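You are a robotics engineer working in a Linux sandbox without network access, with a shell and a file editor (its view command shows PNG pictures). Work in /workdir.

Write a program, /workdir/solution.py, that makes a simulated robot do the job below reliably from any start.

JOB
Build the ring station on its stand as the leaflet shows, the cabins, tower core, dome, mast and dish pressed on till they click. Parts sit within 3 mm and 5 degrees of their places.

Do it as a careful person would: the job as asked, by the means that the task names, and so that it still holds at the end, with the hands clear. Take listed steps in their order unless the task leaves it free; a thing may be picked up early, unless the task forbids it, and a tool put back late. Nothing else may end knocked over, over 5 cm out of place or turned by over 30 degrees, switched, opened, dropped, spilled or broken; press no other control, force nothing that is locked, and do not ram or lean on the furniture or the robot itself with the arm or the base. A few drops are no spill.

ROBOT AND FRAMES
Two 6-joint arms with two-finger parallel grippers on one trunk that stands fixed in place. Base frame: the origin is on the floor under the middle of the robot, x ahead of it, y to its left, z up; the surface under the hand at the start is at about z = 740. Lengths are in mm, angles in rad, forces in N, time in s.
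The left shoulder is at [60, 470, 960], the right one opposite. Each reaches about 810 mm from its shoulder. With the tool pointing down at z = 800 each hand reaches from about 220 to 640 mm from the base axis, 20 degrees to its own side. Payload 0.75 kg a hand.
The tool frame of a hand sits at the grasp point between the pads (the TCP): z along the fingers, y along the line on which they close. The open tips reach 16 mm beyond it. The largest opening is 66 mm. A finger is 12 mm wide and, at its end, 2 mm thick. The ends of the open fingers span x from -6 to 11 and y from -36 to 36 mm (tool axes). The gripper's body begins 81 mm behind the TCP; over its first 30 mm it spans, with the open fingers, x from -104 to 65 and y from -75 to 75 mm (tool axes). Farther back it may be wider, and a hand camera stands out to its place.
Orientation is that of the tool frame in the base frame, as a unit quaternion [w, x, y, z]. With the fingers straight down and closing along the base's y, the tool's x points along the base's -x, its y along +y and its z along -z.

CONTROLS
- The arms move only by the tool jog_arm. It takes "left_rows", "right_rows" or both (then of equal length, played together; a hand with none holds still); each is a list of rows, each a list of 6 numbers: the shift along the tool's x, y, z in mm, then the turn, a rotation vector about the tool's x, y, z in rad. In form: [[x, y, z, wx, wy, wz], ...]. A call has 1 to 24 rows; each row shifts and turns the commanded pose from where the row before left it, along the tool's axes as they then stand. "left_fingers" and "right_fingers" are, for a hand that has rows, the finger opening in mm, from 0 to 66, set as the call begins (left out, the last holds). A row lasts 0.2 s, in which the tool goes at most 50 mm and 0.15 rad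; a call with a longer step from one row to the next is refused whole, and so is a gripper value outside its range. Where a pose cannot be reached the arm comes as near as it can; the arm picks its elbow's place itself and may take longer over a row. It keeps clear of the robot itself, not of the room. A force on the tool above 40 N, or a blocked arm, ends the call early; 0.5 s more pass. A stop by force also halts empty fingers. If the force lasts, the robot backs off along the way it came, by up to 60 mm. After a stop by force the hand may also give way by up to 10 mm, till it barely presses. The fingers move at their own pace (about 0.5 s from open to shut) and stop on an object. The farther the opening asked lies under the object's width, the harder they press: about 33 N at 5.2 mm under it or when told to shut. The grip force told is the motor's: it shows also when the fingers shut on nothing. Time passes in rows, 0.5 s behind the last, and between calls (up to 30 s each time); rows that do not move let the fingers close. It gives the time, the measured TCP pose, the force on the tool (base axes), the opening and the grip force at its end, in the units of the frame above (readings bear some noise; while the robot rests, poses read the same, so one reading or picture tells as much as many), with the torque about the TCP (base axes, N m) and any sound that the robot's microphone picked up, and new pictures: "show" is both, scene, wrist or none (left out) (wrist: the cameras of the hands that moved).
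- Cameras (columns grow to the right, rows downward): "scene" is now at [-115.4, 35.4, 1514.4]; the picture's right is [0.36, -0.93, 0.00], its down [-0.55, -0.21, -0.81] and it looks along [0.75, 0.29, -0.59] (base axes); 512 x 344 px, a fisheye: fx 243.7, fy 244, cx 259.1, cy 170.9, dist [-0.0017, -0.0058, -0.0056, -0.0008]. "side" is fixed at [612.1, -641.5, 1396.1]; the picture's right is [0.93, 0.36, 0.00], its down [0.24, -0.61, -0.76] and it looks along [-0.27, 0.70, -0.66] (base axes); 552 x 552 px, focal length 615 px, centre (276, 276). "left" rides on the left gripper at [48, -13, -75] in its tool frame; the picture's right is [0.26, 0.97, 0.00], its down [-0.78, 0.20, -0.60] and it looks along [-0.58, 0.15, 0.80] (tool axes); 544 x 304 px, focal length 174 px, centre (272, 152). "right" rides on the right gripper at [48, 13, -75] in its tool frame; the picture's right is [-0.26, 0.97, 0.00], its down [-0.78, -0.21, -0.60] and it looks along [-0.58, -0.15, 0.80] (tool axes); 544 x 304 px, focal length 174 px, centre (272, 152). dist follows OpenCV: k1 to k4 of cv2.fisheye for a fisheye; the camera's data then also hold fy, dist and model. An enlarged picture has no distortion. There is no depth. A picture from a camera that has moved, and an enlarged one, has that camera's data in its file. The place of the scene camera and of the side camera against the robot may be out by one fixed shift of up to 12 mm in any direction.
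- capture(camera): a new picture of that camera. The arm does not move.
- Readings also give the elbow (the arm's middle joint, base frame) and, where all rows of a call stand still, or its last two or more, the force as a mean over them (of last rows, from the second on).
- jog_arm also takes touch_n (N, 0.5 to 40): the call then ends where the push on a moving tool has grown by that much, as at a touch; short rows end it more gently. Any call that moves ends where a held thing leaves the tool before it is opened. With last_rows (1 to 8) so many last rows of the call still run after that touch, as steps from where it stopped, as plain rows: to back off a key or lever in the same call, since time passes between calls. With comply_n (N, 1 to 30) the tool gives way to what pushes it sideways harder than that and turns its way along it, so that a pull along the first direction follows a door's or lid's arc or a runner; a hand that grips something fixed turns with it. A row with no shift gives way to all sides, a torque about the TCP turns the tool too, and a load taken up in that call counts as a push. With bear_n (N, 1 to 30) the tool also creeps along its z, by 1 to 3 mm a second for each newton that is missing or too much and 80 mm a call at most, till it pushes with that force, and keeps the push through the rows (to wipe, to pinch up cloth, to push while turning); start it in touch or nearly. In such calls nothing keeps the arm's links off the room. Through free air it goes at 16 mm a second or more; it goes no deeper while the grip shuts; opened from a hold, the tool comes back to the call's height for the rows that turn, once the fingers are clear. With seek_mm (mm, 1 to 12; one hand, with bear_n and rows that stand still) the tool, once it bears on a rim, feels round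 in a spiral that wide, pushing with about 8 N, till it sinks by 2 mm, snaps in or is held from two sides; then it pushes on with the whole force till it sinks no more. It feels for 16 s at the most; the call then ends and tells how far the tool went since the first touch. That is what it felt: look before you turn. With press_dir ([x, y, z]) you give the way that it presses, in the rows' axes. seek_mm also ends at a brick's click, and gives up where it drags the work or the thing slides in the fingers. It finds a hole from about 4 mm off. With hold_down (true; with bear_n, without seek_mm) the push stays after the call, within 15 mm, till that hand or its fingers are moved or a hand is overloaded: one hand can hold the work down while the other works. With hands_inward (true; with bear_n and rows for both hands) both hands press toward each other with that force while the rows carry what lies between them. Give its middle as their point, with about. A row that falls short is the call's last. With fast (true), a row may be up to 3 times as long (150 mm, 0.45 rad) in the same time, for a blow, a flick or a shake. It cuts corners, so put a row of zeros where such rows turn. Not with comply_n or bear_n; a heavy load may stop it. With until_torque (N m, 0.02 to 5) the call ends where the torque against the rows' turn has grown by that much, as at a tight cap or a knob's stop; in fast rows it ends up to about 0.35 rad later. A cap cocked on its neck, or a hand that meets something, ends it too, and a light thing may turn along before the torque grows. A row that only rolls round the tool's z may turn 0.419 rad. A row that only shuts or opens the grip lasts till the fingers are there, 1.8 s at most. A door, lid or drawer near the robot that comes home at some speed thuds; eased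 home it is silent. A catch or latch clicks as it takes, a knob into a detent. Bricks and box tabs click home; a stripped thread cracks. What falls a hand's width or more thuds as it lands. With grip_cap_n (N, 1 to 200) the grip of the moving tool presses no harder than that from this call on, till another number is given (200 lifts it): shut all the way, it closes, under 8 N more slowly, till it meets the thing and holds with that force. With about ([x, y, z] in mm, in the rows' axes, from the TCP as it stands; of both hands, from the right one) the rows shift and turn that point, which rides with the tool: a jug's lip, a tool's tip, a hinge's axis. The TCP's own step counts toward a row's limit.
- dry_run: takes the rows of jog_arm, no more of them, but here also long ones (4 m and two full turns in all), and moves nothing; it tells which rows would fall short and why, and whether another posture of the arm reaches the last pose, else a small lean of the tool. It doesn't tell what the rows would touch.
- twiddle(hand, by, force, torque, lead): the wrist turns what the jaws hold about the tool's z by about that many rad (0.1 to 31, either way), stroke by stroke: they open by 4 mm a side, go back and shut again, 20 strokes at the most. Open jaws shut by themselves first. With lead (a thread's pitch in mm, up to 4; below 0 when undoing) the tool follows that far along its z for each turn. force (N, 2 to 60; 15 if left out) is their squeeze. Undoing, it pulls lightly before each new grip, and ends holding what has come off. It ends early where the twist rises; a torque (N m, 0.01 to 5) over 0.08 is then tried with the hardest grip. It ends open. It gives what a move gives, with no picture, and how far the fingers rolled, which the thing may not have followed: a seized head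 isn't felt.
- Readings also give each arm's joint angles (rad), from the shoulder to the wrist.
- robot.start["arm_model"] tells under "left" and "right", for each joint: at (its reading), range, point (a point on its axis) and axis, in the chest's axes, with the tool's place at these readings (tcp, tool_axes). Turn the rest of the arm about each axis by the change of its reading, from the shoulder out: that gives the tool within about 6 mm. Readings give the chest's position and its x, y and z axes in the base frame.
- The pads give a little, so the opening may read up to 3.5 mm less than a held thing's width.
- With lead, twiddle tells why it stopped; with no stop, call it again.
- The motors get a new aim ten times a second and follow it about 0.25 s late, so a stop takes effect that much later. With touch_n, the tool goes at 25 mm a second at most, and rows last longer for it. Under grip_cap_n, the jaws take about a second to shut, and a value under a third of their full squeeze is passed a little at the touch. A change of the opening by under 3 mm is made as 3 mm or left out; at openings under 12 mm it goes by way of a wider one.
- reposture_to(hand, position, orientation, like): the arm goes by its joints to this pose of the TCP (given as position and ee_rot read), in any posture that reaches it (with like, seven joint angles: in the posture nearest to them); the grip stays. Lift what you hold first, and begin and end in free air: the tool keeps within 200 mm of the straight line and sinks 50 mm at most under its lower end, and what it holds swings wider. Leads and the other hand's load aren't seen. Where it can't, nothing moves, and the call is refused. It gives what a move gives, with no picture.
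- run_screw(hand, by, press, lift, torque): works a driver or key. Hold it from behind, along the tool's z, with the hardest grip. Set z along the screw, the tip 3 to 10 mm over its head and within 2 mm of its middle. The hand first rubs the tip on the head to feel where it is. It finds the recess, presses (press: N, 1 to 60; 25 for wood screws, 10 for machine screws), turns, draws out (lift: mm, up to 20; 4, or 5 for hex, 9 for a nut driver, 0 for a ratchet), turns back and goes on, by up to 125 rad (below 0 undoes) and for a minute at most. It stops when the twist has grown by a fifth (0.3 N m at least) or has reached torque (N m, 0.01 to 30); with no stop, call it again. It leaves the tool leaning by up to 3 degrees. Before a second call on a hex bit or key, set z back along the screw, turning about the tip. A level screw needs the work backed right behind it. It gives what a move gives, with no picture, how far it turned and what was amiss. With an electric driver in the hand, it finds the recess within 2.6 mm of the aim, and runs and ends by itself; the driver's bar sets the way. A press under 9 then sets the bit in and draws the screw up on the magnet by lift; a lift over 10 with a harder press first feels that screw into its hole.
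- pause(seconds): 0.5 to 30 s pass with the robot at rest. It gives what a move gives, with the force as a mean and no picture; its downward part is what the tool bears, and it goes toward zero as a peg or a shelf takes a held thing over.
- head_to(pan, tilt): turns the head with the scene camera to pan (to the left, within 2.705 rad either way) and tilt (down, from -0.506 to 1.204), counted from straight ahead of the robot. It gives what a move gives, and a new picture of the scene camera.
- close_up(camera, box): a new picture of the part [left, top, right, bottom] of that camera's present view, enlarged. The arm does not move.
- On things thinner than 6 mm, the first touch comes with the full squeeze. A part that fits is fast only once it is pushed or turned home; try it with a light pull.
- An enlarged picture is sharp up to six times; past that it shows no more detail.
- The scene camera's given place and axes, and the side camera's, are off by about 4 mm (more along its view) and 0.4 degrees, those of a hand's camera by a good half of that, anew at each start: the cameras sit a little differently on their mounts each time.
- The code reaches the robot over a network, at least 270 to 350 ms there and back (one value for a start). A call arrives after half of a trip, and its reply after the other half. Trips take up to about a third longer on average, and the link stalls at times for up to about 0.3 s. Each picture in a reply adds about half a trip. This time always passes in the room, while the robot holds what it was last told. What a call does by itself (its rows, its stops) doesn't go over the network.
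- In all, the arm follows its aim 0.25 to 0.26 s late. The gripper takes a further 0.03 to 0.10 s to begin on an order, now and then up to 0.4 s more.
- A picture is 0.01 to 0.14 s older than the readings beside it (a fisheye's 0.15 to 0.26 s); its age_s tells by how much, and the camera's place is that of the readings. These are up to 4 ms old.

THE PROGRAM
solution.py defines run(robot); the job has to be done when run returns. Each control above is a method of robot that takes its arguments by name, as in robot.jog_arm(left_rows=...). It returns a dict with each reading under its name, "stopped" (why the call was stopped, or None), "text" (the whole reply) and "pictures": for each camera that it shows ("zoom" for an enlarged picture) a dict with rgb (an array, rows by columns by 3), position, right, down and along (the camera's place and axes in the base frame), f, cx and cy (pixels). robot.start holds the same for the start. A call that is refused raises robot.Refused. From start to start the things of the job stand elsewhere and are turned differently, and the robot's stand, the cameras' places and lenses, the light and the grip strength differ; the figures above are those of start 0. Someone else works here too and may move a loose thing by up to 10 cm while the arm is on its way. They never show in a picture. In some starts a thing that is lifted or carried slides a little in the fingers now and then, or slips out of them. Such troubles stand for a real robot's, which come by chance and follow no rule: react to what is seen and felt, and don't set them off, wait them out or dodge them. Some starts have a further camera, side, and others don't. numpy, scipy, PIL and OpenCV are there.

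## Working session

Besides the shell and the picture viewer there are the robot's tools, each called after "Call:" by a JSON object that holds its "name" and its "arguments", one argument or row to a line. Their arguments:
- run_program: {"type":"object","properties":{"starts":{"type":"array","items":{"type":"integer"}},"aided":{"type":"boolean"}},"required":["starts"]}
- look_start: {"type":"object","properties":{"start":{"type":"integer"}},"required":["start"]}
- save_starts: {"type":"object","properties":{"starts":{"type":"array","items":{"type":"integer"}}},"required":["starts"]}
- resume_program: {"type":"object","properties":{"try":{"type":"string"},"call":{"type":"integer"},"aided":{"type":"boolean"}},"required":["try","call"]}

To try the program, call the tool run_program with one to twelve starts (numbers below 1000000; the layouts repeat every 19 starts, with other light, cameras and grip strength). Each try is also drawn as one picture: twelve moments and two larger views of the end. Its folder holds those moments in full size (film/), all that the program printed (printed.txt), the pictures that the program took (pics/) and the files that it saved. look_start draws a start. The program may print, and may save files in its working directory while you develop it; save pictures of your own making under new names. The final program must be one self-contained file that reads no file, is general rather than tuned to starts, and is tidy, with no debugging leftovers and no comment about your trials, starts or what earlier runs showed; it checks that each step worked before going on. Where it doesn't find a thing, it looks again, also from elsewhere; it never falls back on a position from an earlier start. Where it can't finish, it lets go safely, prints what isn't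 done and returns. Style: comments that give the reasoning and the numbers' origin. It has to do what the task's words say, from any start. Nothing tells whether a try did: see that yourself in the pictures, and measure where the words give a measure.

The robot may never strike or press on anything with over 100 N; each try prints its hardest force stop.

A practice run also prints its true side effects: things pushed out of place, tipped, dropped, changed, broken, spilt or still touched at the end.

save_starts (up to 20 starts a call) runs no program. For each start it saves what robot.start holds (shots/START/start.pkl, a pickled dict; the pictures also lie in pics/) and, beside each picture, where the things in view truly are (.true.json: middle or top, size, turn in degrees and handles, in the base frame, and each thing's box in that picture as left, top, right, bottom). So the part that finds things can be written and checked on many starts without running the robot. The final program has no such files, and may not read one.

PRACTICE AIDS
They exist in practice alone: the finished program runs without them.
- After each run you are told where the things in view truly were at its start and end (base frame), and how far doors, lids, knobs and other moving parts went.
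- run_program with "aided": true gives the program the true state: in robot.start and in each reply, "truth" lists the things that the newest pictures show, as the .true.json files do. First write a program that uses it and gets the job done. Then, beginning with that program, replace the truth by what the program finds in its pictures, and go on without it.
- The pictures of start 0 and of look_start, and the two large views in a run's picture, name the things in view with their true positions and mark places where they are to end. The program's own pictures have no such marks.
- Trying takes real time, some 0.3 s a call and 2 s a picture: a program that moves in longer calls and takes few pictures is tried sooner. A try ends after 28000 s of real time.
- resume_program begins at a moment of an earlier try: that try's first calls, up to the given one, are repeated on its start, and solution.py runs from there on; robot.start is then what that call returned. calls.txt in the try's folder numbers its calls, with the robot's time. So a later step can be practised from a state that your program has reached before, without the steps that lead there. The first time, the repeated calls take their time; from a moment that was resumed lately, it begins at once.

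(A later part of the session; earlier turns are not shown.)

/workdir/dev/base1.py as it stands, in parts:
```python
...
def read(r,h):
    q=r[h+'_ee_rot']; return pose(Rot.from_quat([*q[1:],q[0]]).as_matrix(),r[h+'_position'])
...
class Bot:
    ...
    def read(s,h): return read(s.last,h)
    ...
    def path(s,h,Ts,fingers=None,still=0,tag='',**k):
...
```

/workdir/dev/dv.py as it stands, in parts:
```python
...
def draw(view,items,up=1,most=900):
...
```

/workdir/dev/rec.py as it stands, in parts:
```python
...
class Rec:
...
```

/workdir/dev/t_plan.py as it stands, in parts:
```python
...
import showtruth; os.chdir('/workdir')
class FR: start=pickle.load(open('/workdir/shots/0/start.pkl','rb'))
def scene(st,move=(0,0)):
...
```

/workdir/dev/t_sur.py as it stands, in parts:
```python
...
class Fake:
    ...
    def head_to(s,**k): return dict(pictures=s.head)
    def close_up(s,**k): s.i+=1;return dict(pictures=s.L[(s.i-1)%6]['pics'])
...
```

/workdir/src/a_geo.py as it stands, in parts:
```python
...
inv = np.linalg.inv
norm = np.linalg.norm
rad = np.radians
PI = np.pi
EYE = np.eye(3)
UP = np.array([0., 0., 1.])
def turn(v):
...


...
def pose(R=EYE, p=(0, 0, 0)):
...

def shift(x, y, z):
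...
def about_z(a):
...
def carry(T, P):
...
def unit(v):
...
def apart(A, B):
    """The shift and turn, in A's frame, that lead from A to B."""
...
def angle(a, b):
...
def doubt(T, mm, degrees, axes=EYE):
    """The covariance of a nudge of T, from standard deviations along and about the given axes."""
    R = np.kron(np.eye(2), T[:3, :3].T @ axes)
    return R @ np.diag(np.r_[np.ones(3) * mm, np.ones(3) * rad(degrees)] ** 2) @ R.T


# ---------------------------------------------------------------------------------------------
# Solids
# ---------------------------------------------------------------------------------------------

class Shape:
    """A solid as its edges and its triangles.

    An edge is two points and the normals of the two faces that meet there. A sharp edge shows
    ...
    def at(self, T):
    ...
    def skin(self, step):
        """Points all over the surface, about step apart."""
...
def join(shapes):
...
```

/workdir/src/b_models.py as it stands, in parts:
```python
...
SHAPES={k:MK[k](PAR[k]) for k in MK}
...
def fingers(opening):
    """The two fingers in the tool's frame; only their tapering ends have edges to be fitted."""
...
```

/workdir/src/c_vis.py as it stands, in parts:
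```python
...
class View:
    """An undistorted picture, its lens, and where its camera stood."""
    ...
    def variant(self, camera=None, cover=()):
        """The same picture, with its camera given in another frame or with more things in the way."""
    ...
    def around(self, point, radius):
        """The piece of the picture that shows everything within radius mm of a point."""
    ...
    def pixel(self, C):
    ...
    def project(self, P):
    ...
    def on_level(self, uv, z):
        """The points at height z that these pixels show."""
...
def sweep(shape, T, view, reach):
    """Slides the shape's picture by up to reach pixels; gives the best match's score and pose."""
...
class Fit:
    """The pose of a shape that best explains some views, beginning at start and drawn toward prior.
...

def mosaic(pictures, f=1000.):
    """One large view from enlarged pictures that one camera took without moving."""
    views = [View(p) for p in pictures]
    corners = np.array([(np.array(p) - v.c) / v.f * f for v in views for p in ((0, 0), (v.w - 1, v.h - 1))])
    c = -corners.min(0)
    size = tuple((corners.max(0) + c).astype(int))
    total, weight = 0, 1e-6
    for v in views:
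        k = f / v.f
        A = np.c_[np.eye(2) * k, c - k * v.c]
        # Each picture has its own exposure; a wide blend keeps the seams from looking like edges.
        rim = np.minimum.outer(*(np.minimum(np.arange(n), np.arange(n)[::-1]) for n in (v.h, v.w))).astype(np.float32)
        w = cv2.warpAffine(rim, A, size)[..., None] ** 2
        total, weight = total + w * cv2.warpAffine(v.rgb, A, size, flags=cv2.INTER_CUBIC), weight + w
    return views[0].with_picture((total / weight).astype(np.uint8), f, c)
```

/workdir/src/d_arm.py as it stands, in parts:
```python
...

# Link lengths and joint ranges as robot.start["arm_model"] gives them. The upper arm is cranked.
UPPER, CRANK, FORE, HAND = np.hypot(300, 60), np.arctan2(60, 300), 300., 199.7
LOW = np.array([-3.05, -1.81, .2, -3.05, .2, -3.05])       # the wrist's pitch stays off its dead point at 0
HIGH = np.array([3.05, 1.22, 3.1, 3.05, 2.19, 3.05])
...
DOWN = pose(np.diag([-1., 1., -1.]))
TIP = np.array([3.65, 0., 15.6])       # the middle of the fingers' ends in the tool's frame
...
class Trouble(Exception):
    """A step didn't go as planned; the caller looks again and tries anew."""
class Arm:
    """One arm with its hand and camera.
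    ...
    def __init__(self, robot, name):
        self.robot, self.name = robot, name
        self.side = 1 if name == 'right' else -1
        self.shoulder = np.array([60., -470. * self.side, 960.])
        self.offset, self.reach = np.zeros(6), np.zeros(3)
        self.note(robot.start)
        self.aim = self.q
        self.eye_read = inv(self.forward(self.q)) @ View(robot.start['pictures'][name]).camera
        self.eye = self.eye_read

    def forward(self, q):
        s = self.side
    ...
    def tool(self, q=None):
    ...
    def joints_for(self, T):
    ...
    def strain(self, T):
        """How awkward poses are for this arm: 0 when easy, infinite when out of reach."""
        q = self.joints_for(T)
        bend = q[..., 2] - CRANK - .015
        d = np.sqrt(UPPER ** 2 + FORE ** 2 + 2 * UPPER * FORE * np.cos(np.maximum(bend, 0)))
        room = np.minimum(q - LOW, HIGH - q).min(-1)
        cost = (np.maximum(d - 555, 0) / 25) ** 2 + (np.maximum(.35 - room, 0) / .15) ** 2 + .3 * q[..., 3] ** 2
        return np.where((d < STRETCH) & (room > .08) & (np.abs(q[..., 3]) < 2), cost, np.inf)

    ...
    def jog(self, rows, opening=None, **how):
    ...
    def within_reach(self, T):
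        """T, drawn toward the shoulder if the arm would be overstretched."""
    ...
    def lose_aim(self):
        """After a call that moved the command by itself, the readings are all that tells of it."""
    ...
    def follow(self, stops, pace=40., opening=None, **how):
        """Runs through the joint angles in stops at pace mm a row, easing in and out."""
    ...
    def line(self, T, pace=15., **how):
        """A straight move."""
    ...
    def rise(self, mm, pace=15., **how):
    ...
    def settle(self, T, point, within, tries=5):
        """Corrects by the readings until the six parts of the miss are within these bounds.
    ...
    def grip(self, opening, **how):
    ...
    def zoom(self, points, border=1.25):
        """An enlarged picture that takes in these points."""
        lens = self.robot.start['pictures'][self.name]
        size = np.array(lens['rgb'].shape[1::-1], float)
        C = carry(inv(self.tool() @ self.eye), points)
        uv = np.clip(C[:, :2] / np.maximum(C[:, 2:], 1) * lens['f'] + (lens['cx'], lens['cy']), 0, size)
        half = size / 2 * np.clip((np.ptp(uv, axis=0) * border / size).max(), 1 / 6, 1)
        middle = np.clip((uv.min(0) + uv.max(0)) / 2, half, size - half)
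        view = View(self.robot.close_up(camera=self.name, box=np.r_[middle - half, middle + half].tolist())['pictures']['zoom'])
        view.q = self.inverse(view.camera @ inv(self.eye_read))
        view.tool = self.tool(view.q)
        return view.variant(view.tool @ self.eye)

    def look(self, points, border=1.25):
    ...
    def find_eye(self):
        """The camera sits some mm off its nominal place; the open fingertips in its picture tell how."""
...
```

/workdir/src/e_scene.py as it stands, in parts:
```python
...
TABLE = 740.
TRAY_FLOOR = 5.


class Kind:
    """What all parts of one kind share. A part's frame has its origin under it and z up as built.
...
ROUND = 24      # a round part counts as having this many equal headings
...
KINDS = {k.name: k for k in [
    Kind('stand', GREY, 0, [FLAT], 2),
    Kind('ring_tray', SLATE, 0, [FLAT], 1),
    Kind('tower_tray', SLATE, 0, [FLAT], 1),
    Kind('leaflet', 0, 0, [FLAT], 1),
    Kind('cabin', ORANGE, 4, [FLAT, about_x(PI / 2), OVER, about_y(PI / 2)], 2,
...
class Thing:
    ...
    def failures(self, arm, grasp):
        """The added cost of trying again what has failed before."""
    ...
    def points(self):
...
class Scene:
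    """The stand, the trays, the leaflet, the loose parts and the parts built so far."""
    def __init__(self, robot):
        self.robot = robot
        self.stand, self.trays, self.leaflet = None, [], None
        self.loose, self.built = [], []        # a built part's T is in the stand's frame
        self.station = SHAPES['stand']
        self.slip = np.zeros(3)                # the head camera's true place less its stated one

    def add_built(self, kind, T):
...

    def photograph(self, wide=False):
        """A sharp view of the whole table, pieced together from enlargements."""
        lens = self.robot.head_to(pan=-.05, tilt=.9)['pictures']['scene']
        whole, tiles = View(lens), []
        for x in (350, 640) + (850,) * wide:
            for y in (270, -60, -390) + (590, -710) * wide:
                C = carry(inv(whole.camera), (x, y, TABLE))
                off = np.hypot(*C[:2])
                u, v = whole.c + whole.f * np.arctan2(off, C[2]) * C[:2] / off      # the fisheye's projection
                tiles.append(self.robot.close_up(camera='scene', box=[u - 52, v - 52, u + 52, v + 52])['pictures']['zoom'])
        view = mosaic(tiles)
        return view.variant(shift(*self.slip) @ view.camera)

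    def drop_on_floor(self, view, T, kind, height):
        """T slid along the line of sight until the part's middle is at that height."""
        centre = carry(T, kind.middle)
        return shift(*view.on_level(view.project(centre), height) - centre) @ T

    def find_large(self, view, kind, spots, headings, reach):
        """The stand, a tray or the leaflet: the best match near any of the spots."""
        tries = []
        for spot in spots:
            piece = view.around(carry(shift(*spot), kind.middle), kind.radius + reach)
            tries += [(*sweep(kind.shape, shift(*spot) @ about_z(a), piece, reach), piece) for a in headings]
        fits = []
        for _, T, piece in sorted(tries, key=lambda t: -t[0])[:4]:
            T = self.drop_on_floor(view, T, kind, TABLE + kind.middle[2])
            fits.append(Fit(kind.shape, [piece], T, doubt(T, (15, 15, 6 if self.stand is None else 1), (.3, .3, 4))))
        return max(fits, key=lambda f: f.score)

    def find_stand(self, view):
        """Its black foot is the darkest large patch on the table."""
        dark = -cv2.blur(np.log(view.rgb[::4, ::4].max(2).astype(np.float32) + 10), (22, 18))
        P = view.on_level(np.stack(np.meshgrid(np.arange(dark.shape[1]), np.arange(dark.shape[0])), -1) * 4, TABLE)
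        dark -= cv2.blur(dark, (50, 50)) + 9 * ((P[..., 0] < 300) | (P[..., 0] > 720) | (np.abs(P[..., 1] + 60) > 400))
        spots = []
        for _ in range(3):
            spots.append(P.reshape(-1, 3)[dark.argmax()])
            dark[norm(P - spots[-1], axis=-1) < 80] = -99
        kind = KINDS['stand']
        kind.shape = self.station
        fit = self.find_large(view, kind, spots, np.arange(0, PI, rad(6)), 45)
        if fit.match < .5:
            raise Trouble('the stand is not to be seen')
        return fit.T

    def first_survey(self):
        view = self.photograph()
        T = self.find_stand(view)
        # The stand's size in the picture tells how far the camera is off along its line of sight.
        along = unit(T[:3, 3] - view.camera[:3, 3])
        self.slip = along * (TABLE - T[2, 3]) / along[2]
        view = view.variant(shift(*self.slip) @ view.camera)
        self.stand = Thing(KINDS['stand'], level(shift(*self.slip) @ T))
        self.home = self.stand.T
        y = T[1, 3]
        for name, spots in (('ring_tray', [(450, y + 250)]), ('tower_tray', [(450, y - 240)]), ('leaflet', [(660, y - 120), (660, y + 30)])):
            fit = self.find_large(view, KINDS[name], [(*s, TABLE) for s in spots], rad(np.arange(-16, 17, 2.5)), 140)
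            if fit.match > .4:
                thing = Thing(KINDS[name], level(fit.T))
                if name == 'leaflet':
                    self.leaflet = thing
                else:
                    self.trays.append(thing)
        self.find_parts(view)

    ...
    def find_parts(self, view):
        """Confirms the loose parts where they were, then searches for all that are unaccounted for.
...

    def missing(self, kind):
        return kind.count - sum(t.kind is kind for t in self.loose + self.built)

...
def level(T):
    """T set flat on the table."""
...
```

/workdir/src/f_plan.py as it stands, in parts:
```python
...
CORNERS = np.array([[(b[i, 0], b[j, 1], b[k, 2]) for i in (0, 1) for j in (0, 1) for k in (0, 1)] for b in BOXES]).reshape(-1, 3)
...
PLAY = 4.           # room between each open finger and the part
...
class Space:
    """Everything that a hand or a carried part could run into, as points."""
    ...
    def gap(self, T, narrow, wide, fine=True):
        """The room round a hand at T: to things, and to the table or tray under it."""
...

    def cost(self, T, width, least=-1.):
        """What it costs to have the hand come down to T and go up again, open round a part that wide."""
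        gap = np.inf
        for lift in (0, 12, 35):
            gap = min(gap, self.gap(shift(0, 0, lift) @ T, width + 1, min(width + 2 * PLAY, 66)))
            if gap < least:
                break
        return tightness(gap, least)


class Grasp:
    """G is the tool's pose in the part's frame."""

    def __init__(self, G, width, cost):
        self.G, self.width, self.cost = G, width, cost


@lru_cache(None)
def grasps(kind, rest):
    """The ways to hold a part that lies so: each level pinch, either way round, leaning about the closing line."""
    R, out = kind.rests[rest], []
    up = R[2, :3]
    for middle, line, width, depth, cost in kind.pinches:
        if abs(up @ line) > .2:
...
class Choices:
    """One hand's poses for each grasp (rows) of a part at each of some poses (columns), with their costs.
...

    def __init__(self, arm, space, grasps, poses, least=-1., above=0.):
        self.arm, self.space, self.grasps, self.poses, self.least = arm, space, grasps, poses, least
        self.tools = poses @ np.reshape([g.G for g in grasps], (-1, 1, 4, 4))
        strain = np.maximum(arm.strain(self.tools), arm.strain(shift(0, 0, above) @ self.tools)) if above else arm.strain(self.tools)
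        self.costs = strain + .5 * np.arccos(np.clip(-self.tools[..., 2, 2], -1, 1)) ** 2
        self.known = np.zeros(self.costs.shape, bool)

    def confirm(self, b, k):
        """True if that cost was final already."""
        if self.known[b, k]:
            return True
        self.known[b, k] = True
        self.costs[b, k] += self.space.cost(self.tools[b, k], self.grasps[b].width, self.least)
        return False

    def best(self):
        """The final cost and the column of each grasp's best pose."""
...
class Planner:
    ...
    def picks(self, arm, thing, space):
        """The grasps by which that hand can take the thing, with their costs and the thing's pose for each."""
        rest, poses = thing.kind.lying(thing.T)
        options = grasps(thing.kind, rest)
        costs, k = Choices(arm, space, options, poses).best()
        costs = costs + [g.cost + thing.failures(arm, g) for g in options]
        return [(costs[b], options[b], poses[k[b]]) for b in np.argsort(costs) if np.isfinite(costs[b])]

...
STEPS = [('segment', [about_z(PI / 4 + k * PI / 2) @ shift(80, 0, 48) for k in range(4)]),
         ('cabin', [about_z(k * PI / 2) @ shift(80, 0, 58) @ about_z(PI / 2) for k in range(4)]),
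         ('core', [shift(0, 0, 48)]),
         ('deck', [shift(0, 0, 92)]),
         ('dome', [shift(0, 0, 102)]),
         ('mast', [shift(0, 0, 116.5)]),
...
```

```bash
cd /workdir/src; python3 - <<'E'
import pickle
m=pickle.load(open('/workdir/shots/0/start.pkl','rb'))['arm_model']['left']
print([j['range'] for j in m['joints']] if 'joints' in m else m.keys())
s=open('d_arm.py').read()
s=s.replace("""        room = np.minimum(q - LOW, HIGH - q).min(-1)
""","""        room = (np.minimum(q - LOW, HIGH - q) * (1, 2.5, 1, 1, 1, 1)).min(-1)       # the shoulder needs the least spare
""")
open('d_arm.py','w').write(s)
s=open('f_plan.py').read()
s=s.replace('''    """G is the tool's pose in the part's frame."""

    def __init__(self, G, width, cost):
        self.G, self.width, self.cost = G, width, cost
''','''    """G is the tool's pose in the part's frame.

    A skewed grasp comes in turned about the vertical, and the closing fingers swing the part round."""

    def __init__(self, G, width, cost, skew=np.eye(4), slack=0.):
        self.G, self.width, self.cost = G, width, cost
        self.skew, self.opening = skew, min(width + 2 * PLAY + slack, 66)

    def skewed(self, up, a):
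        about = shift(*carry(self.G, TIP))
        return Grasp(self.G, self.width, self.cost + 2 + 10 * a * a, about @ pose(turn(a * up)) @ inv(about), 25 * abs(a))
''')
s=s.replace('''    def cost(self, T, width, least=-1.):
        """What it costs to have the hand come down to T and go up again, open round a part that wide."""''','''    def cost(self, T, grasp, least=-1.):
        """What it costs to have the hand come down to T and go up again, open round a part."""''')
s=s.replace("width + 1, min(width + 2 * PLAY, 66)))","grasp.width + 1, grasp.opening))")
s=s.replace("self.grasps[b].width, self.least","self.grasps[b], self.least")
s=s.replace("""        costs, k = Choices(arm, space, options, poses).best()
        costs = costs + [g.cost + thing.failures(arm, g) for g in options]
""","""        costs, k = Choices(arm, space, options, poses, skewed=True).best()
        if min(costs, default=0) > 6 and len(poses) < ROUND:
            options = options + [g.skewed(poses[0][2, :3], a) for g in options for a in (-.6, -.3, .3, .6)]
            costs, k = Choices(arm, space, options, poses, skewed=True).best()
        costs = costs + [g.cost + thing.failures(arm, g) for g in options]
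""")
s=s.replace("least=-1., above=0.):","least=-1., above=0., skewed=False):").replace("np.reshape([g.G for g in grasps], (-1, 1, 4, 4))","np.reshape([g.skew @ g.G if skewed else g.G for g in grasps], (-1, 1, 4, 4))")
open('f_plan.py','w').write(s)
E
cd ../dev; (python3 t_plan.py 0 1 2 3 4 > /tmp/s1.txt 2>&1 & python3 t_plan.py 5 6 7 8 9 > /tmp/s2.txt 2>&1; wait); cat /tmp/s1.txt /tmp/s2.txt
```

```text
dict_keys(['at', 'range', 'point', 'axis', 'slides', 'tcp', 'tool_axes'])
0 [431.  -8.] 30s Lseg 0.0 1/0 | Lseg 0.7 13/14 | Lseg 1.0 14/14 | Lseg 6.2 -14/-14>(312,21) | Rseg 0.2 7/7 | Lcab 0.0 5/7 | Lcab 0.0 5/7 | Lcab 2.7 42/42 | Lcab 2.9 40/42 | Rcor 8.9 -27/62 | Rdec 1.5 12/14 | Rdom 1.5 -12/-14 | Rmas 1.8 8/-82 | Rdis 0.4 20/21 | Rpan 0.0 6/7 | panel NONE
1 [433. -14.] 27s Lseg 0.0 0/0 | Lseg 0.5 13/14 | Lseg 1.2 14/14 | Lseg 7.2 14/14>(316,36) | Rseg 0.2 7/7 | Lcab 0.0 0/0 | Lcab 0.0 7/7 | Lcab 3.7 -26/-35 | Lcab 3.9 48/49 | Rcor 3.9 28/-62 | Rdec 0.3 -14/-14 | Rdom 2.0 10/14 | mast NONE | Rdis 0.3 13/21 | Rpan 0.0 6/7 | Rpan 6.9 -55/-56
2 [506. -56.] 26s Lseg 2.1 34/35 | Lseg 2.7 36/35 | Lseg 2.8 -28/-27 | Lseg 7.1 -27/-27>(318,87) | Rseg 0.5 14/14 | Lcab 1.0 -29/-27 | Lcab 1.5 -29/-27 | Rcab 4.1 41/42 | Lcab 7.8 6/0>(310,0) | Rcab 2.8 42/42 | core NONE | Rdec 0.6 20/21 | Rdom 1.6 -15/-21 | Rmas 1.8 6/-82 | Rdis 0.6 19/21 | Rpan 0.2 -14/-14 | panel NONE
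3 [368. -16.] 33s Lseg 0.0 0/0 | Lseg 0.2 7/7 | Lseg 0.3 7/7 | Lseg 10.2 0/0>(310,80) | Rseg 4.2 -21/-21 | Lcab 0.0 1/0 | Lcab 0.0 7/7 | Lcab 1.3 -35/-35 | Lcab 1.6 -24/-27 | Rcor 1.6 27/-62 | Rdec 0.0 -1/0 | Rdom 1.9 17/14 | Rmas 9.4 -7/82 | Rdis 0.0 -3/-7 | Rpan 0.0 -2/0 | Rpan 1.4 -5/-7
4 [ 402. -166.] 26s Rseg 1.9 -27/-27 | Rseg 2.6 28/27 | Rseg 3.2 35/35 | Lseg 7.2 22/21>(310,-50) | Rseg 0.0 0/0 | Rcab 0.0 1/0 | Rcab 0.5 -22/-21 | Rcab 1.6 28/27 | Rcab 3.3 3/0 | core NONE | Rdec 0.0 0/0 | Rdom 4.0 -10/-21 | Rmas 1.4 7/-75 | Rdis 0.0 -5/-7 | Rpan 0.0 0/0 | Rpan 0.0 -1/0
5 [ 526. -150.] 20s Rseg 2.0 28/28 | Rseg 5.4 28/28 | Lseg 5.4 0/0>(395,37) | Rseg 0.4 14/14 | Lseg 19.4 41/42>(319,-120) | Rseg 6.8 42/42 | Rcab 0.2 3/0 | Rcab 0.5 -16/-14 | Rcab 1.9 -35/-35 | Rcab 6.4 40/49 | Rcor 2.5 20/-69 | Rdec 0.1 -7/-7 | Rdom 1.1 4/7 | Rmas 3.5 -26/75 | Rdis 0.2 11/14 | Rpan 0.0 1/0 | Rpan 2.3 -6/-7
6 [420. -66.] 28s Lseg 0.3 -7/-7 | Lseg 0.9 20/21 | Lseg 1.4 28/27 | Lseg 5.0 -1/0>(310,9) | Rseg 0.0 0/0 | Lcab 0.2 -13/-14 | Lcab 0.7 -22/-21 | Lcab 4.2 50/49 | Lcab 5.8 36/49 | Rcor 1.7 28/-62 | Rdec 0.0 0/0 | Rdom 2.1 2/21 | Rmas 7.0 11/14>(475,-284) | Rmas 1.6 -20/75 | Rdis 0.0 -2/7 | Rpan 0.0 -1/0 | Lpan 5.7 -49/-56
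7 [497. -64.] 20s Lseg 2.3 35/35 | Lseg 2.3 35/35 | Lseg 3.5 -27/-28 | Lseg 13.9 42/42>(305,-22) | Rseg 0.3 14/14 | Lcab 1.0 -28/-28 | Lcab 1.4 -28/-28 | Lcab 8.0 29/27>(310,-120) | Rcab 0.0 0/0 | Lcab 7.0 8/7>(310,-30) | Rcab 1.9 -35/-35 | Rcor 2.7 21/-69 | Rdec 0.3 -14/-14 | Rdom 1.9 10/28 | mast NONE | Rdis 0.4 -20/-21 | Rpan 0.2 -15/-14 | panel NONE
8 [398. -57.] 27s Lseg 0.0 0/0 | Lseg 1.0 21/21 | Lseg 1.1 -14/-14 | Lseg 5.7 1/0>(310,39) | Rseg 0.1 -7/-7 | Lcab 0.0 -7/-7 | Lcab 0.1 -6/-7 | Rcab 2.6 35/35 | Lcab 3.5 45/49 | Rcor 1.7 28/-62 | Rdec 0.0 0/0 | Rdom 0.5 -1/0 | Rmas 2.6 9/-89 | Rdis 0.0 7/7 | Rpan 0.0 -1/0 | Rpan 0.3 -6/-7
9 [423. -66.] 21s Lseg 0.5 0/0 | Lseg 1.8 21/21 | Lseg 3.9 -28/-28 | Lseg 9.1 35/35>(301,-122) | Rseg 0.0 0/0 | Lcab 0.2 -13/-14 | Lcab 0.4 -14/-14 | Rcab 5.5 50/49 | Lcab 5.3 -5/0>(310,30) | Rcab 0.3 14/14 | Rcor 3.7 13/-62 | Rdec 0.0 0/0 | Rdom 2.3 1/21 | Rmas 6.3 -14/89 | Rdis 0.0 3/7 | Rpan 0.0 -1/0 | Rpan 0.4 -6/-7
```

```bash
cd /workdir/src; python3 - <<'E'
s=open('a_geo.py').read()
s=s.replace('''    return R @ np.diag(np.r_[np.ones(3) * mm, np.ones(3) * rad(degrees)] ** 2) @ R.T
''','''    return R @ np.diag(np.r_[np.ones(3) * mm, np.ones(3) * rad(degrees)] ** 2) @ R.T


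def doubt_from(T, source, mm, degrees):
    """The covariance of a nudge of T that comes from shifts of the pose source and turns about it."""
    X = inv(T) @ source
    A = np.kron(np.eye(2), X[:3, :3])
    A[:3, 3:] = np.cross(X[:3, 3], X[:3, :3].T).T
    return A @ doubt(pose(), mm, degrees) @ A.T
''')
open('a_geo.py','w').write(s)
s=open('c_vis.py').read()
s=s.replace('''def mosaic(''','''def locate(shape, view, T, cov, mm, turns=(0,)):
    """The best fit within about mm of T, trying it turned about the vertical by each of turns."""
    middle = carry(T, shape.ends.mean((0, 1)))
    reach = min(mm * view.f / norm(middle - view.camera[:3, 3]), 300)
    tries = [sweep(shape, shift(*middle) @ about_z(a) @ shift(*-middle) @ T, view, reach) for a in turns]
    fits = []
    for _, found in sorted(tries, key=lambda t: -t[0])[:3]:
        # The sweep keeps the distance; sliding along the line of sight restores the height instead.
        there = carry(found @ inv(T), middle)
        found = shift(*np.clip(view.on_level(view.project(there), middle[2]) - there, -mm, mm)) @ found
        fits.append(Fit(shape, [view], found, cov))
    return max(fits, key=lambda f: f.score)


def mosaic(''')
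open('c_vis.py','w').write(s)
s=open('d_arm.py').read()
s=s.replace("""        self.eye_read = inv(self.forward(self.q)) @ View(robot.start['pictures'][name]).camera
""","""        self.lens = View(robot.start['pictures'][name])
        self.eye_read = inv(self.forward(self.q)) @ self.lens.camera
""")
s=s.replace("""        lens = self.robot.start['pictures'][self.name]
        size = np.array(lens['rgb'].shape[1::-1], float)
        C = carry(inv(self.tool() @ self.eye), points)
        uv = np.clip(C[:, :2] / np.maximum(C[:, 2:], 1) * lens['f'] + (lens['cx'], lens['cy']), 0, size)
""","""        size = np.array([self.lens.w, self.lens.h], float)
        uv = np.clip(self.lens.pixel(carry(inv(self.tool() @ self.eye), points)), 0, size)
""")
s=s.replace("""        self.eye = self.eye_read
""","""        self.eye = self.eye_read
        self.parked, self.held = False, None
""")
open('d_arm.py','w').write(s)
s=open('e_scene.py').read()
i=s.index("    def photograph");j=s.index("    def drop_on_floor")
s=s[:i]+'''    def photograph(self, spots):
        """A sharp view from the head, pieced together from enlargements round these spots on the table."""
        if self.head is None:
            self.head = View(self.robot.head_to(pan=-.05, tilt=.9)['pictures']['scene'])
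        tiles = []
        for x, y in spots:
            C = carry(inv(self.head.camera), (x, y, TABLE))
            off = np.hypot(*C[:2])
            u, v = self.head.c + self.head.f * np.arctan2(off, C[2]) * C[:2] / off      # the fisheye's projection
            tiles.append(self.robot.close_up(camera='scene', box=[u - 52, v - 52, u + 52, v + 52])['pictures']['zoom'])
        view = mosaic(tiles)
        return view.variant(shift(*self.slip) @ view.camera)

    def correct_slip(self, d):
        """The head camera has turned out to stand d from where it was taken to, and so has all that it saw."""
        self.slip = self.slip + d
        for thing in [self.stand, self.leaflet] + self.trays + self.loose:
            if thing:
                thing.T = shift(*d) @ thing.T

'''+s[j:]
s=s.replace("        self.slip = np.zeros(3) ","        self.head = None\n        self.slip = np.zeros(3) ")
s=s.replace("        view = self.photograph()\n","        view = self.photograph(NEAR_TILES)\n")
s=s.replace("TRAY_FLOOR = 5.\n","TRAY_FLOOR = 5.\nNEAR_TILES = [(x, y) for x in (350, 640) for y in (270, -60, -390)]\nALL_TILES = NEAR_TILES + [(x, y) for x in (350, 640) for y in (590, -710)] + [(870, 400), (870, -450)]\n")
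s=s.replace("        self.home = self.stand.T\n","")
s=s.replace('''    def missing(self''','''    def stand_seen(self):
        """The stand's pose as the head camera has it now."""
        view = self.photograph([self.stand.T[:2, 3] + (25, 0)])
        fit = Fit(self.station, [view], self.stand.T, doubt(self.stand.T, (4, 4, .5), (.2, .2, 2)))
        return level(fit.T if fit.match > .55 else self.find_stand(self.photograph(NEAR_TILES)))

    def survey(self, tiles=NEAR_TILES):
        view = self.photograph(tiles)
        fit = Fit(self.station, [view.around(self.stand.centre, 170)], self.stand.T, doubt(self.stand.T, (4, 4, .5), (.2, .2, 2)))
        if fit.match < .55 or norm(fit.T[:2, 3] - self.stand.T[:2, 3]) > 5:
            self.move_stand(self.find_stand(view))
        self.find_parts(view)

    def move_stand(self, T):
        """The stand looks the same after half a turn; of the two, the pose nearer the last one is kept."""
        self.stand.T = level(T @ about_z(PI * (T[:3, 0] @ self.stand.T[:3, 0] < 0)))

    def missing(self''')
s=s.replace("""        kind = KINDS['stand']
        kind.shape = self.station
        fit = self.find_large(view, kind, spots, np.arange(0, PI, rad(6)), 45)""","""        fit = self.find_large(view, KINDS['stand'], self.station, spots, np.arange(0, 2 * PI if self.built else PI, rad(6)), 45)""")
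s=s.replace("def find_large(self, view, kind, spots, headings, reach)","def find_large(self, view, kind, shape, spots, headings, reach)").replace("sweep(kind.shape, shift(*spot) @ about_z(a), piece, reach)","sweep(shape, shift(*spot) @ about_z(a), piece, reach)").replace("fits.append(Fit(kind.shape, [piece], T,","fits.append(Fit(shape, [piece], T,").replace("self.find_large(view, KINDS[name], [","self.find_large(view, KINDS[name], SHAPES[name], [")
open('e_scene.py','w').write(s)
E
cat > g_job.py <<'E'
from f_plan import *

# ---------------------------------------------------------------------------------------------
# Moving about, and calibrating the arms
# ---------------------------------------------------------------------------------------------

PARKED = {'left': shift(200, 520, 1100) @ DOWN, 'right': shift(200, -560, 1100) @ DOWN}     # out of the head's view


def say(*words):
    pass


class Held:
    """A part in a hand: thing.T is stale, and P is the part's pose in the tool's frame."""

    def __init__(self, thing, grasp):
        self.thing, self.kind, self.width, self.P = thing, thing.kind, grasp.width, inv(grasp.G)


class Workplace:
    def __init__(self, robot):
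        self.robot, self.scene = robot, Scene(robot)
        self.arms = [Arm(robot, 'left'), Arm(robot, 'right')]
        self.sightings, self.stand_poses = [], []

    def skyline(self):
        """The height that clears the station and the upright panels, wherever they may have been moved to."""
        return TABLE + max(85, self.scene.station.ends[..., 2].max()) + 15

    def lowest(self, arm, T):
        P = np.r_[CORNERS, [TIP + (0, y, 0) for y in (-arm.opening / 2, arm.opening / 2)]]
        if arm.held:
            P = np.r_[P, carry(arm.held.P, arm.held.kind.skin[::10])]
        return carry(T, P)[:, 2].min()

    def travel(self, arm, T, opening=None):
        """Up over the skyline, across and down to T, going higher if the leaflet is in the way."""
        for other in self.arms:
            if other is not arm and T is not PARKED[arm.name]:
                self.park(other)
        ends, arm.parked = (arm.tool(), T), False
        space = Space(self.scene) if self.scene.stand else None
        step = apart(*ends)
        near = norm(step[:3]) < 60 and norm(step[3:]) < .3
        for height in (0,) * near + tuple(self.skyline() + np.array([0, 25, 50, 80, 120, 170])):
            high = [arm.joints_for(arm.within_reach(shift(0, 0, max(0, height - self.lowest(arm, E))) @ E)) for E in ends]
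            way = [arm.tool(q) for q in np.linspace(*high, 12)]
            if height and min(self.lowest(arm, W) for W in way) < self.skyline() - 12:
                continue
            gaps = [space.gap(W, 0, 66, False) for W in way] if space else [50]
            if min(gaps) >= min(20, gaps[0] - 2, gaps[-1] - 2):
                break
        arm.follow([high[0], high[1], arm.joints_for(arm.within_reach(T))], opening=opening)

    def park(self, arm):
        if not arm.parked:
            self.travel(arm, PARKED[arm.name])
            arm.parked = True

    def clear_view(self):
        for arm in self.arms:
            self.park(arm)

    def viewpoints(self, arm, count):
        """Poses from which to look at the stand, chosen one by one to tell most about the joints' offsets."""
        dice, space, stand = np.random.default_rng(1), Space(self.scene), self.scene.stand.T
        sight = arm.eye[:3, :3] @ unit(np.array([0, -.4, 1]))        # above the fingers in the picture
        tools = []
        for _ in range(2500):
            R = turn(np.r_[dice.uniform(-.8, .8, 2), 0]) @ (about_z(dice.uniform(-PI, PI)) @ DOWN)[:3, :3]
            T = pose(R, stand[:3, 3] + 45 * UP - R @ (arm.eye[:3, 3] + sight * dice.uniform(190, 330)))
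            if (R @ sight)[2] < -.55 and len(tools) < 120 and arm.strain(T) < 2:
                if self.lowest(arm, T) > self.skyline() + 25 and space.gap(T, 0, 66, False) > 35:
                    tools.append(T)
        gains = []
        for T in tools:
            q, S = arm.joints_for(T), inv(T) @ stand
            moved = [inv(arm.tool(q + d[:6]) @ shift(*d[6:9])) @ stand @ shift(*d[9:11], 0) @ about_z(d[11]) for d in np.eye(12) * 1e-4]
            J = np.array([apart(S, M) for M in moved]).T * 1e4
            far = norm(S[:3, 3]) / 200
            gains.append(J.T @ inv(doubt_from(stand, T, .4, .2) + doubt(stand, .3 * far ** 2, .15 * far)) @ J)
        known, chosen = np.diag(np.r_[OFFSET_SIZE, 8, 8, .02] ** -2), []
        for _ in range(min(count, len(tools))):
            k = max(set(range(len(tools))) - set(chosen), key=lambda k: np.linalg.slogdet(known + gains[k])[1])
            known = known + gains[k]
            chosen.append(k)
        route, q = [], arm.q
        while chosen:
            k = min(chosen, key=lambda k: np.abs(arm.joints_for(tools[k]) - q).max())
            chosen.remove(k)
            route.append(tools[k])
            q = arm.joints_for(tools[k])
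        return route

    def solve_offsets(self):
        """Least squares over all sightings: each arm's offsets, the head camera's slip, and the stand's poses."""
        def stands(x):
            return [shift(*x[18:20] + d[:2], 0) @ T @ about_z(d[2]) for T, d in zip(self.stand_poses, x[20:].reshape(-1, 3))]

        def misfit(x):
            for arm, part in zip(self.arms, x[:18].reshape(2, 9)):
                arm.offset, arm.reach = part[:6], part[6:]
            poses = stands(x)
            return np.concatenate([x / size] + [weight @ apart(S, inv(arm.tool(q)) @ poses[k]) for arm, q, S, weight, k in self.sightings])
        size = np.r_[OFFSET_SIZE, OFFSET_SIZE, 10, 10, np.tile([1.5, 1.5, .01], len(self.stand_poses))]
        x = least_squares(misfit, np.zeros(len(size)), x_scale=size, loss='soft_l1', f_scale=2).x
        r = misfit(x)[len(x):]
        self.scene.correct_slip(np.r_[x[18:20] - self.head_shift, 0])
        self.head_shift, self.scene.stand.T = x[18:20], stands(x)[-1]
        return np.sqrt(np.mean(r ** 2)) if len(r) else 0

    head_shift = np.zeros(2)

    def calibrate(self, arm):
        """Looks at the stand from several sides. If it was moved meanwhile, the views are taken anew."""
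        scene = self.scene
        for attempt in range(4):
            before, first = scene.stand_seen(), len(self.sightings)
            self.stand_poses.append(shift(*-self.head_shift, 0) @ before)
            scene.stand.T = before
            for T in self.viewpoints(arm, 7):
                self.travel(arm, T, 66)
                if arm.eye is arm.eye_read:
                    arm.find_eye()
                rough = len(self.sightings) - first < 2
                view = arm.look(scene.stand.points(), 1.7 if rough else 1.2)
                cov = doubt_from(scene.stand.T, view.tool, *((8, 3) if rough else (3, 1.5))) + doubt(scene.stand.T, 3, 1)
                fit = locate(scene.station, view, scene.stand.T, cov, 55 if rough else 25, rad([-8, -4, 0, 4, 8] if rough else [-3, 0, 3]))
                fit = Fit(scene.station, [view], fit.T, cov)
                say('calibrate', arm.name, 'match %.2f' % fit.match, apart(scene.stand.T, fit.T) * (1, 1, 1, 57, 57, 57))
                if fit.match > .55:
                    weight = np.linalg.cholesky(inv(4 * fit.cov + doubt_from(fit.T, view.tool, .4, .2))).T
                    self.sightings.append((arm, view.q, inv(view.tool) @ fit.T, weight, len(self.stand_poses) - 1))
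                    misfit = self.solve_offsets()
            self.park(arm)
            moved = apart(shift(*self.head_shift, 0) @ self.stand_poses[-1], scene.stand_seen())
            say('stand moved', moved, 'misfit', misfit, np.degrees(arm.offset), arm.reach, scene.slip, arm.eye[:3, 3] - arm.eye_read[:3, 3])
            if norm(moved[:2]) < 4 and len(self.sightings) - first >= 4:
                return
            del self.sightings[first:]
            self.solve_offsets()
        raise Trouble(f'the {arm.name} arm could not be calibrated')


# The expected size of the six joints' offsets (rad) and of the hand's own shift (mm).
OFFSET_SIZE = np.r_[rad([1.5, 1, 1, 3, 2.5, 2.5]), 1.5, 1.5, 2.5]
E
cat > h_build.py <<'E'
from g_job import *

# ---------------------------------------------------------------------------------------------
# Taking parts and fitting them
# ---------------------------------------------------------------------------------------------

# How far above its place each kind first meets its pegs or its hole.
ENTRY = dict(segment=19, cabin=9, core=14, deck=19, dome=9, mast=9, dish=7, panel=12)
CLICKING = ('cabin', 'core', 'dome', 'mast', 'dish')


def ball(centre, radius):
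    return centre + radius * np.r_[EYE, -EYE]


class Builder(Workplace):
    def __init__(self, robot):
        super().__init__(robot)
        self.planner = Planner(self.scene, self.arms)

    def others(self, thing):
        return [(self.scene.station, self.scene.stand.T)] + [(t.kind.shape, t.T) for t in self.scene.trays + self.scene.loose
                                                              if t is not thing and norm(t.centre - thing.centre) < t.kind.radius + 110]

    def inspect(self, arm, thing):
        """Finds a loose part exactly with the hand's camera; False if it is not about where it was seen."""
        kind = thing.kind
        view = arm.look(np.r_[thing.points(), ball(thing.centre, kind.radius * .6 + 12)], 1.25).variant(cover=self.others(thing))
        cov = doubt(thing.T, (4, 4, 2), (6, 6, 8))
        fit = locate(kind.shape, view, thing.T, cov, 10, rad([-10, 0, 10]))
        fit = Fit(kind.shape, [view], fit.T, cov)
        say('inspect', kind.name, 'match %.2f rim %.2f' % (fit.match, fit.rim), carry(fit.T, kind.middle) - thing.centre, 'tilt %.1f' % np.degrees(angle(fit.T[:3, 2], UP)), show=(view, [(kind.shape, fit.T)]))
        if fit.match < .5:
            return False
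        thing.T = fit.T
        return True

    def look_pose(self, arm, T, space):
        """Backed off from a grasp, so that the part shows above the fingers in the picture."""
        for lift in (0, 20, 40, 70, 110):
            L = arm.within_reach(shift(0, 0, lift) @ T @ shift(0, 0, -75))
            if space.gap(L, 0, 66, False) > 15 and self.lowest(arm, L) > TABLE + 45:
                break
        return L

    def pick(self, plan, places):
        """Looks at the part, plans again with what shows, and takes it. Gives the plan that was used."""
        arm, thing = plan.arm, plan.thing
        for _ in range(3):
            planned = plan.source @ plan.grasp.skew @ plan.grasp.G
            self.travel(arm, self.look_pose(arm, planned, Space(self.scene)), 66)
            if not self.inspect(arm, thing):
                self.scene.loose.remove(thing)
                raise Trouble(f'the {thing.kind.name} is not where it was')
            plan = self.planner.plan([thing], places, [arm])
            if plan is None:
                raise Trouble(f'no way to take the {thing.kind.name}')
            T = plan.source @ plan.grasp.skew @ plan.grasp.G
            change = apart(planned, T)
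            if norm(change[:3]) < 25 and norm(change[3:]) < .5:
                break
        grasp = plan.grasp
        say('pick', arm.name, thing.kind.name, 'cost %.1f' % plan.cost, 'lean %.0f' % np.degrees(angle(T[:3, 2], -UP)), 'width', grasp.width, carry(T, TIP))
        arm.line(arm.within_reach(shift(0, 0, 24) @ T), 20, opening=grasp.opening)
        arm.settle(shift(0, 0, 18) @ T, TIP, (.8, .8, 3, .02, .02, .02))
        arm.line(shift(0, 0, 1.5) @ T, 6)
        arm.settle(T, TIP, (.7, .7, .6, .02, .02, .02), 3)
        say('at grasp', arm.miss(T, TIP) * (1, 1, 1, 57, 57, 57))
        arm.grip(0)
        say('gripped', arm.opening, arm.reply[arm.name + '_gripper_force'])
        if not -4 < arm.opening - grasp.width < 2.5:
            thing.failed.append((arm, grasp))
            self.let_go(arm, grasp.opening)
            raise Trouble(f'the {thing.kind.name} was not caught')
        self.scene.loose.remove(thing)
        arm.held = Held(thing, grasp)
        arm.held.P = inv(grasp.skew @ grasp.G) @ inv(plan.source) @ T @ inv(arm.tool()) @ plan.source @ grasp.skew
        arm.held.P = inv(arm.tool()) @ plan.source @ grasp.skew
        arm.rise(35, 10)
        return plan

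    def let_go(self, arm, opening, lift=40):
        arm.grip(opening)
        arm.held = None
        arm.rise(lift, 12)

    def still_held(self, arm):
        if arm.opening < arm.held.width - 4 or arm.opening < 1:
            name, arm.held = arm.held.kind.name, None
            raise Trouble(f'the {name} slipped out')

    def see_held(self, arm, view, mm, degrees):
        """Measures how the part sits in the fingers. The pads leave it little freedom but to slide and swing between them."""
        held = arm.held
        cov = doubt(held.P, (mm, .4, mm), (min(degrees, 1.5), degrees, min(degrees, 1.5)))
        inside = view.variant(arm.eye)
        fit = Fit(held.kind.shape, [inside], held.P, cov)
        say('held', 'match %.2f' % fit.match, doubt(held.P, 1, 57)[0, 0] * np.kron(np.eye(2), held.P[:3, :3]) @ apart(held.P, fit.T) * (1, 1, 1, 57, 57, 57), 'sd', np.sqrt(np.diag(fit.cov)) * (1, 1, 1, 57, 57, 57))
        if fit.match > .4:
            held.P = fit.T
        return fit

    def see_station(self, arm, view, T, mm, degrees):
        cover = [(arm.held.kind.shape, view.tool @ arm.held.P)] if arm.held else []
        cov = doubt(T, (mm, mm, .7), (.15, .15, degrees)) + doubt_from(T, view.tool, .6, .25)
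        fit = Fit(self.scene.station, [view.variant(cover=cover)], T, cov)
        say('station', 'match %.2f n %d' % (fit.match, fit.count), apart(T, fit.T) * (1, 1, 1, 57, 57, 57), show=(view.variant(cover=cover), [(self.scene.station, fit.T)]) if not cover else (view, [(self.scene.station, fit.T)] + cover))
        return fit

    def fit_in(self, arm, plan):
        """Brings the held part over its place, lines it up by sight, and lowers it onto its pegs."""
        scene, held, kind = self.scene, arm.held, arm.held.kind
        entry = ENTRY[kind.name]
        place = inv(scene.stand.T) @ plan.target        # the place, at the heading that suits the hand

        def tool_at(stand, height):
            return stand @ shift(0, 0, height) @ place @ inv(held.P)
        high = max(entry + 25, self.skyline() - 15 - carry(plan.target, kind.skin)[:, 2].min())
        self.travel(arm, tool_at(scene.stand.T, high))
        self.still_held(arm)
        self.see_held(arm, arm.look(carry(arm.tool() @ held.P, kind.skin), 1.4), 2.5, 4)
        view = arm.look(scene.stand.points(), 1.1)
        fit = self.see_station(arm, view, scene.stand.T, 3, 1.5)
        if fit.match < .5:
            raise Trouble('the stand is not where it was')
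        stand = fit.T
        scene.stand.T = level(stand)
        arm.line(tool_at(stand, entry + 9), 12)
        for height in (4, 2.5, 2.5, 2.5):
            foot = held.P[:3, 3]
            arm.settle(tool_at(stand, entry + height), foot, (.25, .25, 1, .008, .008, .3 / min(kind.radius, 50)))
            self.still_held(arm)
            view = arm.look(np.r_[carry(arm.tool() @ held.P, kind.skin), ball(carry(stand @ place, entry * UP), 30)], 1.15)
            self.see_held(arm, view, 1, 1.5)
            stand = self.see_station(arm, view, stand, 1, .7).T
            miss = arm.miss(tool_at(stand, entry + height), held.P[:3, 3])
            say('miss', miss * (1, 1, 1, 57, 57, 57))
            if norm(miss[:2]) < .45 and norm(miss[3:5]) < .02 and (kind.symmetry == ROUND or abs(miss[5]) * kind.radius < .6):
                break
        for height in (entry - 3, 1.5):
            arm.line(tool_at(stand, height), 2.5)
            say('lowered', height, arm.miss(tool_at(stand, height), held.P[:3, 3]) * (1, 1, 1, 57, 57, 57), arm.force)
        if kind.name in CLICKING:
            for force in (10, 20, 30):
                arm.jog([[0] * 6] * 8, bear_n=force, press_dir=(arm.tool()[:3, :3].T @ -UP).tolist())
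                arm.lose_aim()
                say('pressed', force, arm.miss(tool_at(stand, 0), held.P[:3, 3]) * (1, 1, 1, 57, 57, 57), arm.force)
                if 'click' in arm.reply['text']:
                    break
        else:
            arm.line(tool_at(stand, -.5), 2.5)
            say('lowered', arm.miss(tool_at(stand, 0), held.P[:3, 3]) * (1, 1, 1, 57, 57, 57), arm.force)
        self.let_go(arm, min(held.width + 2 * PLAY, 66), 45)
        view = arm.look(np.r_[carry(stand @ place, kind.skin), ball(carry(stand @ place, kind.middle), 45)], 1.2)
        stand = self.see_station(arm, view.variant(cover=[(kind.shape, stand @ place)]), stand, 2, 1).T
        fit = Fit(kind.shape, [view.variant(cover=[(scene.station, stand)])], stand @ place, doubt(stand @ place, (1.5, 1.5, 5), 3))
        say('placed', kind.name, 'match %.2f' % fit.match, apart(stand @ place, fit.T) * (1, 1, 1, 57, 57, 57), show=(view, [(kind.shape, fit.T)]))
        scene.stand.T = level(stand)
        scene.add_built(kind, plan.place)

    def set_down(self, arm, target):
        held = arm.held
        self.travel(arm, shift(0, 0, 30) @ target @ inv(held.P))
        self.still_held(arm)
        self.see_held(arm, arm.look(carry(arm.tool() @ held.P, held.kind.skin), 1.4), 2.5, 4)
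        T = target @ inv(held.P)
        arm.line(shift(0, 0, 8) @ T, 8)
        arm.settle(shift(0, 0, 5) @ T, held.P[:3, 3], (2, 2, 1.5, .015, .015, .05), 2)
        arm.line(shift(0, 0, -.5) @ T, 3)
        held.thing.T = arm.tool() @ held.P
        self.scene.loose.append(held.thing)
        self.let_go(arm, min(held.width + 2 * PLAY, 66))

    def open_places(self, name, places):
        return [p for p in places if not any(t.kind.name == name and norm(t.T[:3, 3] - p[:3, 3]) < 10 for t in self.scene.built)]

    def prepare(self):
        self.clear_view()
        self.scene.first_survey()
        for arm in self.arms:
            self.calibrate(arm)

    def build(self):
        for name, places in STEPS:
            troubles = 0
            while self.open_places(name, places) and troubles < 3:
                try:
                    self.checkpoint(name)
                    free = self.open_places(name, places)
                    plan = self.planner.plan([t for t in self.scene.loose if t.kind.name == name], free)
                    if plan is None:
                        raise Trouble(f'no way to fit the {name}')
                    plan = self.pick(plan, free)
                    if plan.place is None:
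                        self.set_down(plan.arm, plan.target)
                    else:
                        self.fit_in(plan.arm, plan)
                except Trouble as trouble:
                    say('TROUBLE', trouble)
                    troubles += 1
                    if any(arm.held for arm in self.arms):
                        return
                    self.clear_view()
                    self.scene.survey()

    def checkpoint(self, name):
        pass
E
sed -i '/arm.held.P = inv(grasp.skew @ grasp.G) @ inv(plan.source)/d' h_build.py
cat > ../dev/devrun.py <<'E'
"""dev only: runs the Builder with logging, overlays and checkpoints"""
from dv import *
import h_build, g_job, traceback, glob, copyreg
from h_build import *
from rec import Rec
class Stop(Exception): pass
copyreg.pickle(Kind,lambda k:(kind_of,(k.name,)))
def kind_of(n): return KINDS[n]
def run(robot,stop=None,resume=None,hook=None):
    R=Rec(robot);os.makedirs('dbg',exist_ok=True)
    def say(*a,show=None):
        R.say(*a)
        if show:
            v,items=show
            cv2.imwrite('dbg/%04d_%s.jpg'%(R.n,a[0]),draw(v,items,2),[1,88])
            w=v.variant();w.kept={};pickle.dump((w,items),open('dbg/%04d_%s.pkl'%(R.n,a[0]),'wb')) if KEEP else None
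    h_build.say=g_job.say=say
    def wire(b,r):
        b.robot=b.scene.robot=r
        for a in b.arms: a.robot=r
    def checkpoint(b,name):
        wire(b,None);pickle.dump(b,open('ck%d.pkl'%R.n,'wb'));wire(b,R);R.say('== checkpoint',name,len(b.scene.built),'cpu %.0f'%time.process_time())
        if stop and stop(b,name): raise Stop
    Builder.checkpoint=checkpoint
    try:
        if resume:
            b=pickle.load(open(resume,'rb'));wire(b,R);R.n=int(resume.split('ck')[-1][:-4])
            b.scene.station=SHAPES['stand']+join(t.kind.shape.at(t.T) for t in b.scene.built)
        else:
            b=Builder(R);b.prepare()
        if hook: hook(b,R)
        else: b.build()
    except Stop: pass
    except Exception: R.say(traceback.format_exc());print(traceback.format_exc()[-600:])
    R.say('end cpu %.0f'%time.process_time())
KEEP=True
E
cat > ../solution.py <<'E'
import sys; sys.path[:0]=['/workdir/src','/workdir/dev']
import devrun
def run(robot):
    devrun.run(robot,stop=lambda b,name:len(b.scene.built)>=2)
E
cd ../dev; python3 -c "import devrun"
```

```text
(no output)
```

Call:
{"name": "run_program", "arguments": {
  "starts": [0],
  "aided": true
}}

```text
start 0: the program ran to its end; ended at 0 s after 0 calls; force stops 0; side effects: none; picture: runs/015_start0/film.png
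truly, at the start (base frame, mm): station stand middle [431.0, -8.0, 773.0], turned 87.0 degrees; ring segment middle [625.0, 283.0, 745.0], turned 60.0 degrees; cabin middle [546.0, 162.0, 754.0], turned -90.0 degrees; ring segment middle [492.0, 276.0, 750.0], turned -90.0 degrees; cabin middle [482.0, 162.0, 754.0], turned -90.0 degrees; ring segment middle [434.0, 276.0, 750.0], turned -90.0 degrees; cabin middle [418.0, 162.0, 754.0], turned -90.0 degrees; ring segment middle [376.0, 276.0, 750.0], turned -90.0 degrees; cabin middle [354.0, 162.0, 754.0], turned -90.0 degrees; deck ring middle [474.0, -258.0, 750.0], turned -21.0 degrees; solar panel middle [537.0, -187.0, 785.0], turned -88.0 degrees; solar panel middle [540.0, -277.0, 785.0], turned -88.0 degrees; tower core middle [487.0, -167.0, 759.0], turned -118.0 degrees; dome middle [402.0, -197.0, 756.0], turned 81.0 degrees; mast middle [417.0, -249.0, 751.0], turned -97.0 degrees; radar dish middle [344.0, -210.0, 754.0], turned -17.0 degrees
truly, at the end (base frame, mm): station stand middle [431.0, -8.0, 773.0], turned 87.0 degrees; ring segment middle [625.0, 283.0, 745.0], turned 60.0 degrees; cabin middle [546.0, 162.0, 754.0], turned -90.0 degrees; ring segment middle [492.0, 276.0, 750.0], turned -90.0 degrees; cabin middle [482.0, 162.0, 754.0], turned -90.0 degrees; ring segment middle [434.0, 276.0, 750.0], turned -90.0 degrees; cabin middle [418.0, 162.0, 754.0], turned -90.0 degrees; ring segment middle [376.0, 276.0, 750.0], turned -90.0 degrees; cabin middle [354.0, 162.0, 754.0], turned -90.0 degrees; deck ring middle [474.0, -258.0, 750.0], turned -21.0 degrees; solar panel middle [537.0, -187.0, 785.0], turned -88.0 degrees; solar panel middle [540.0, -277.0, 785.0], turned -88.0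 degrees; tower core middle [487.0, -167.0, 759.0], turned -118.0 degrees; dome middle [402.0, -197.0, 756.0], turned 81.0 degrees; mast middle [417.0, -249.0, 751.0], turned -97.0 degrees; radar dish middle [344.0, -210.0, 754.0], turned -17.0 degrees
.prepare()
                 ~~~~~~~~~^^
  File "/workdir/src/h_build.py", line 177, in prepare
    self.clear_view()
    ~~~~~~~~~~~~~~~^^
  File "/workdir/src/g_job.py", line 63, in clear_view
    self.park(arm)
    ~~~~~~~~~^^^^^
  File "/workdir/src/g_job.py", line 58, in park
    self.travel(arm, PARKED[arm.name])
    ~~~~~~~~~~~^^^^^^^^^^^^^^^^^^^^^^^
  File "/workdir/src/g_job.py", line 46, in travel
    for height in (0,) * near + tuple(self.skyline() + np.array([0, 25, 50, 80, 120, 170])):
                  ~~~~~^~~~~~
TypeError: can't multiply sequence by non-int of type 'numpy.bool'
```

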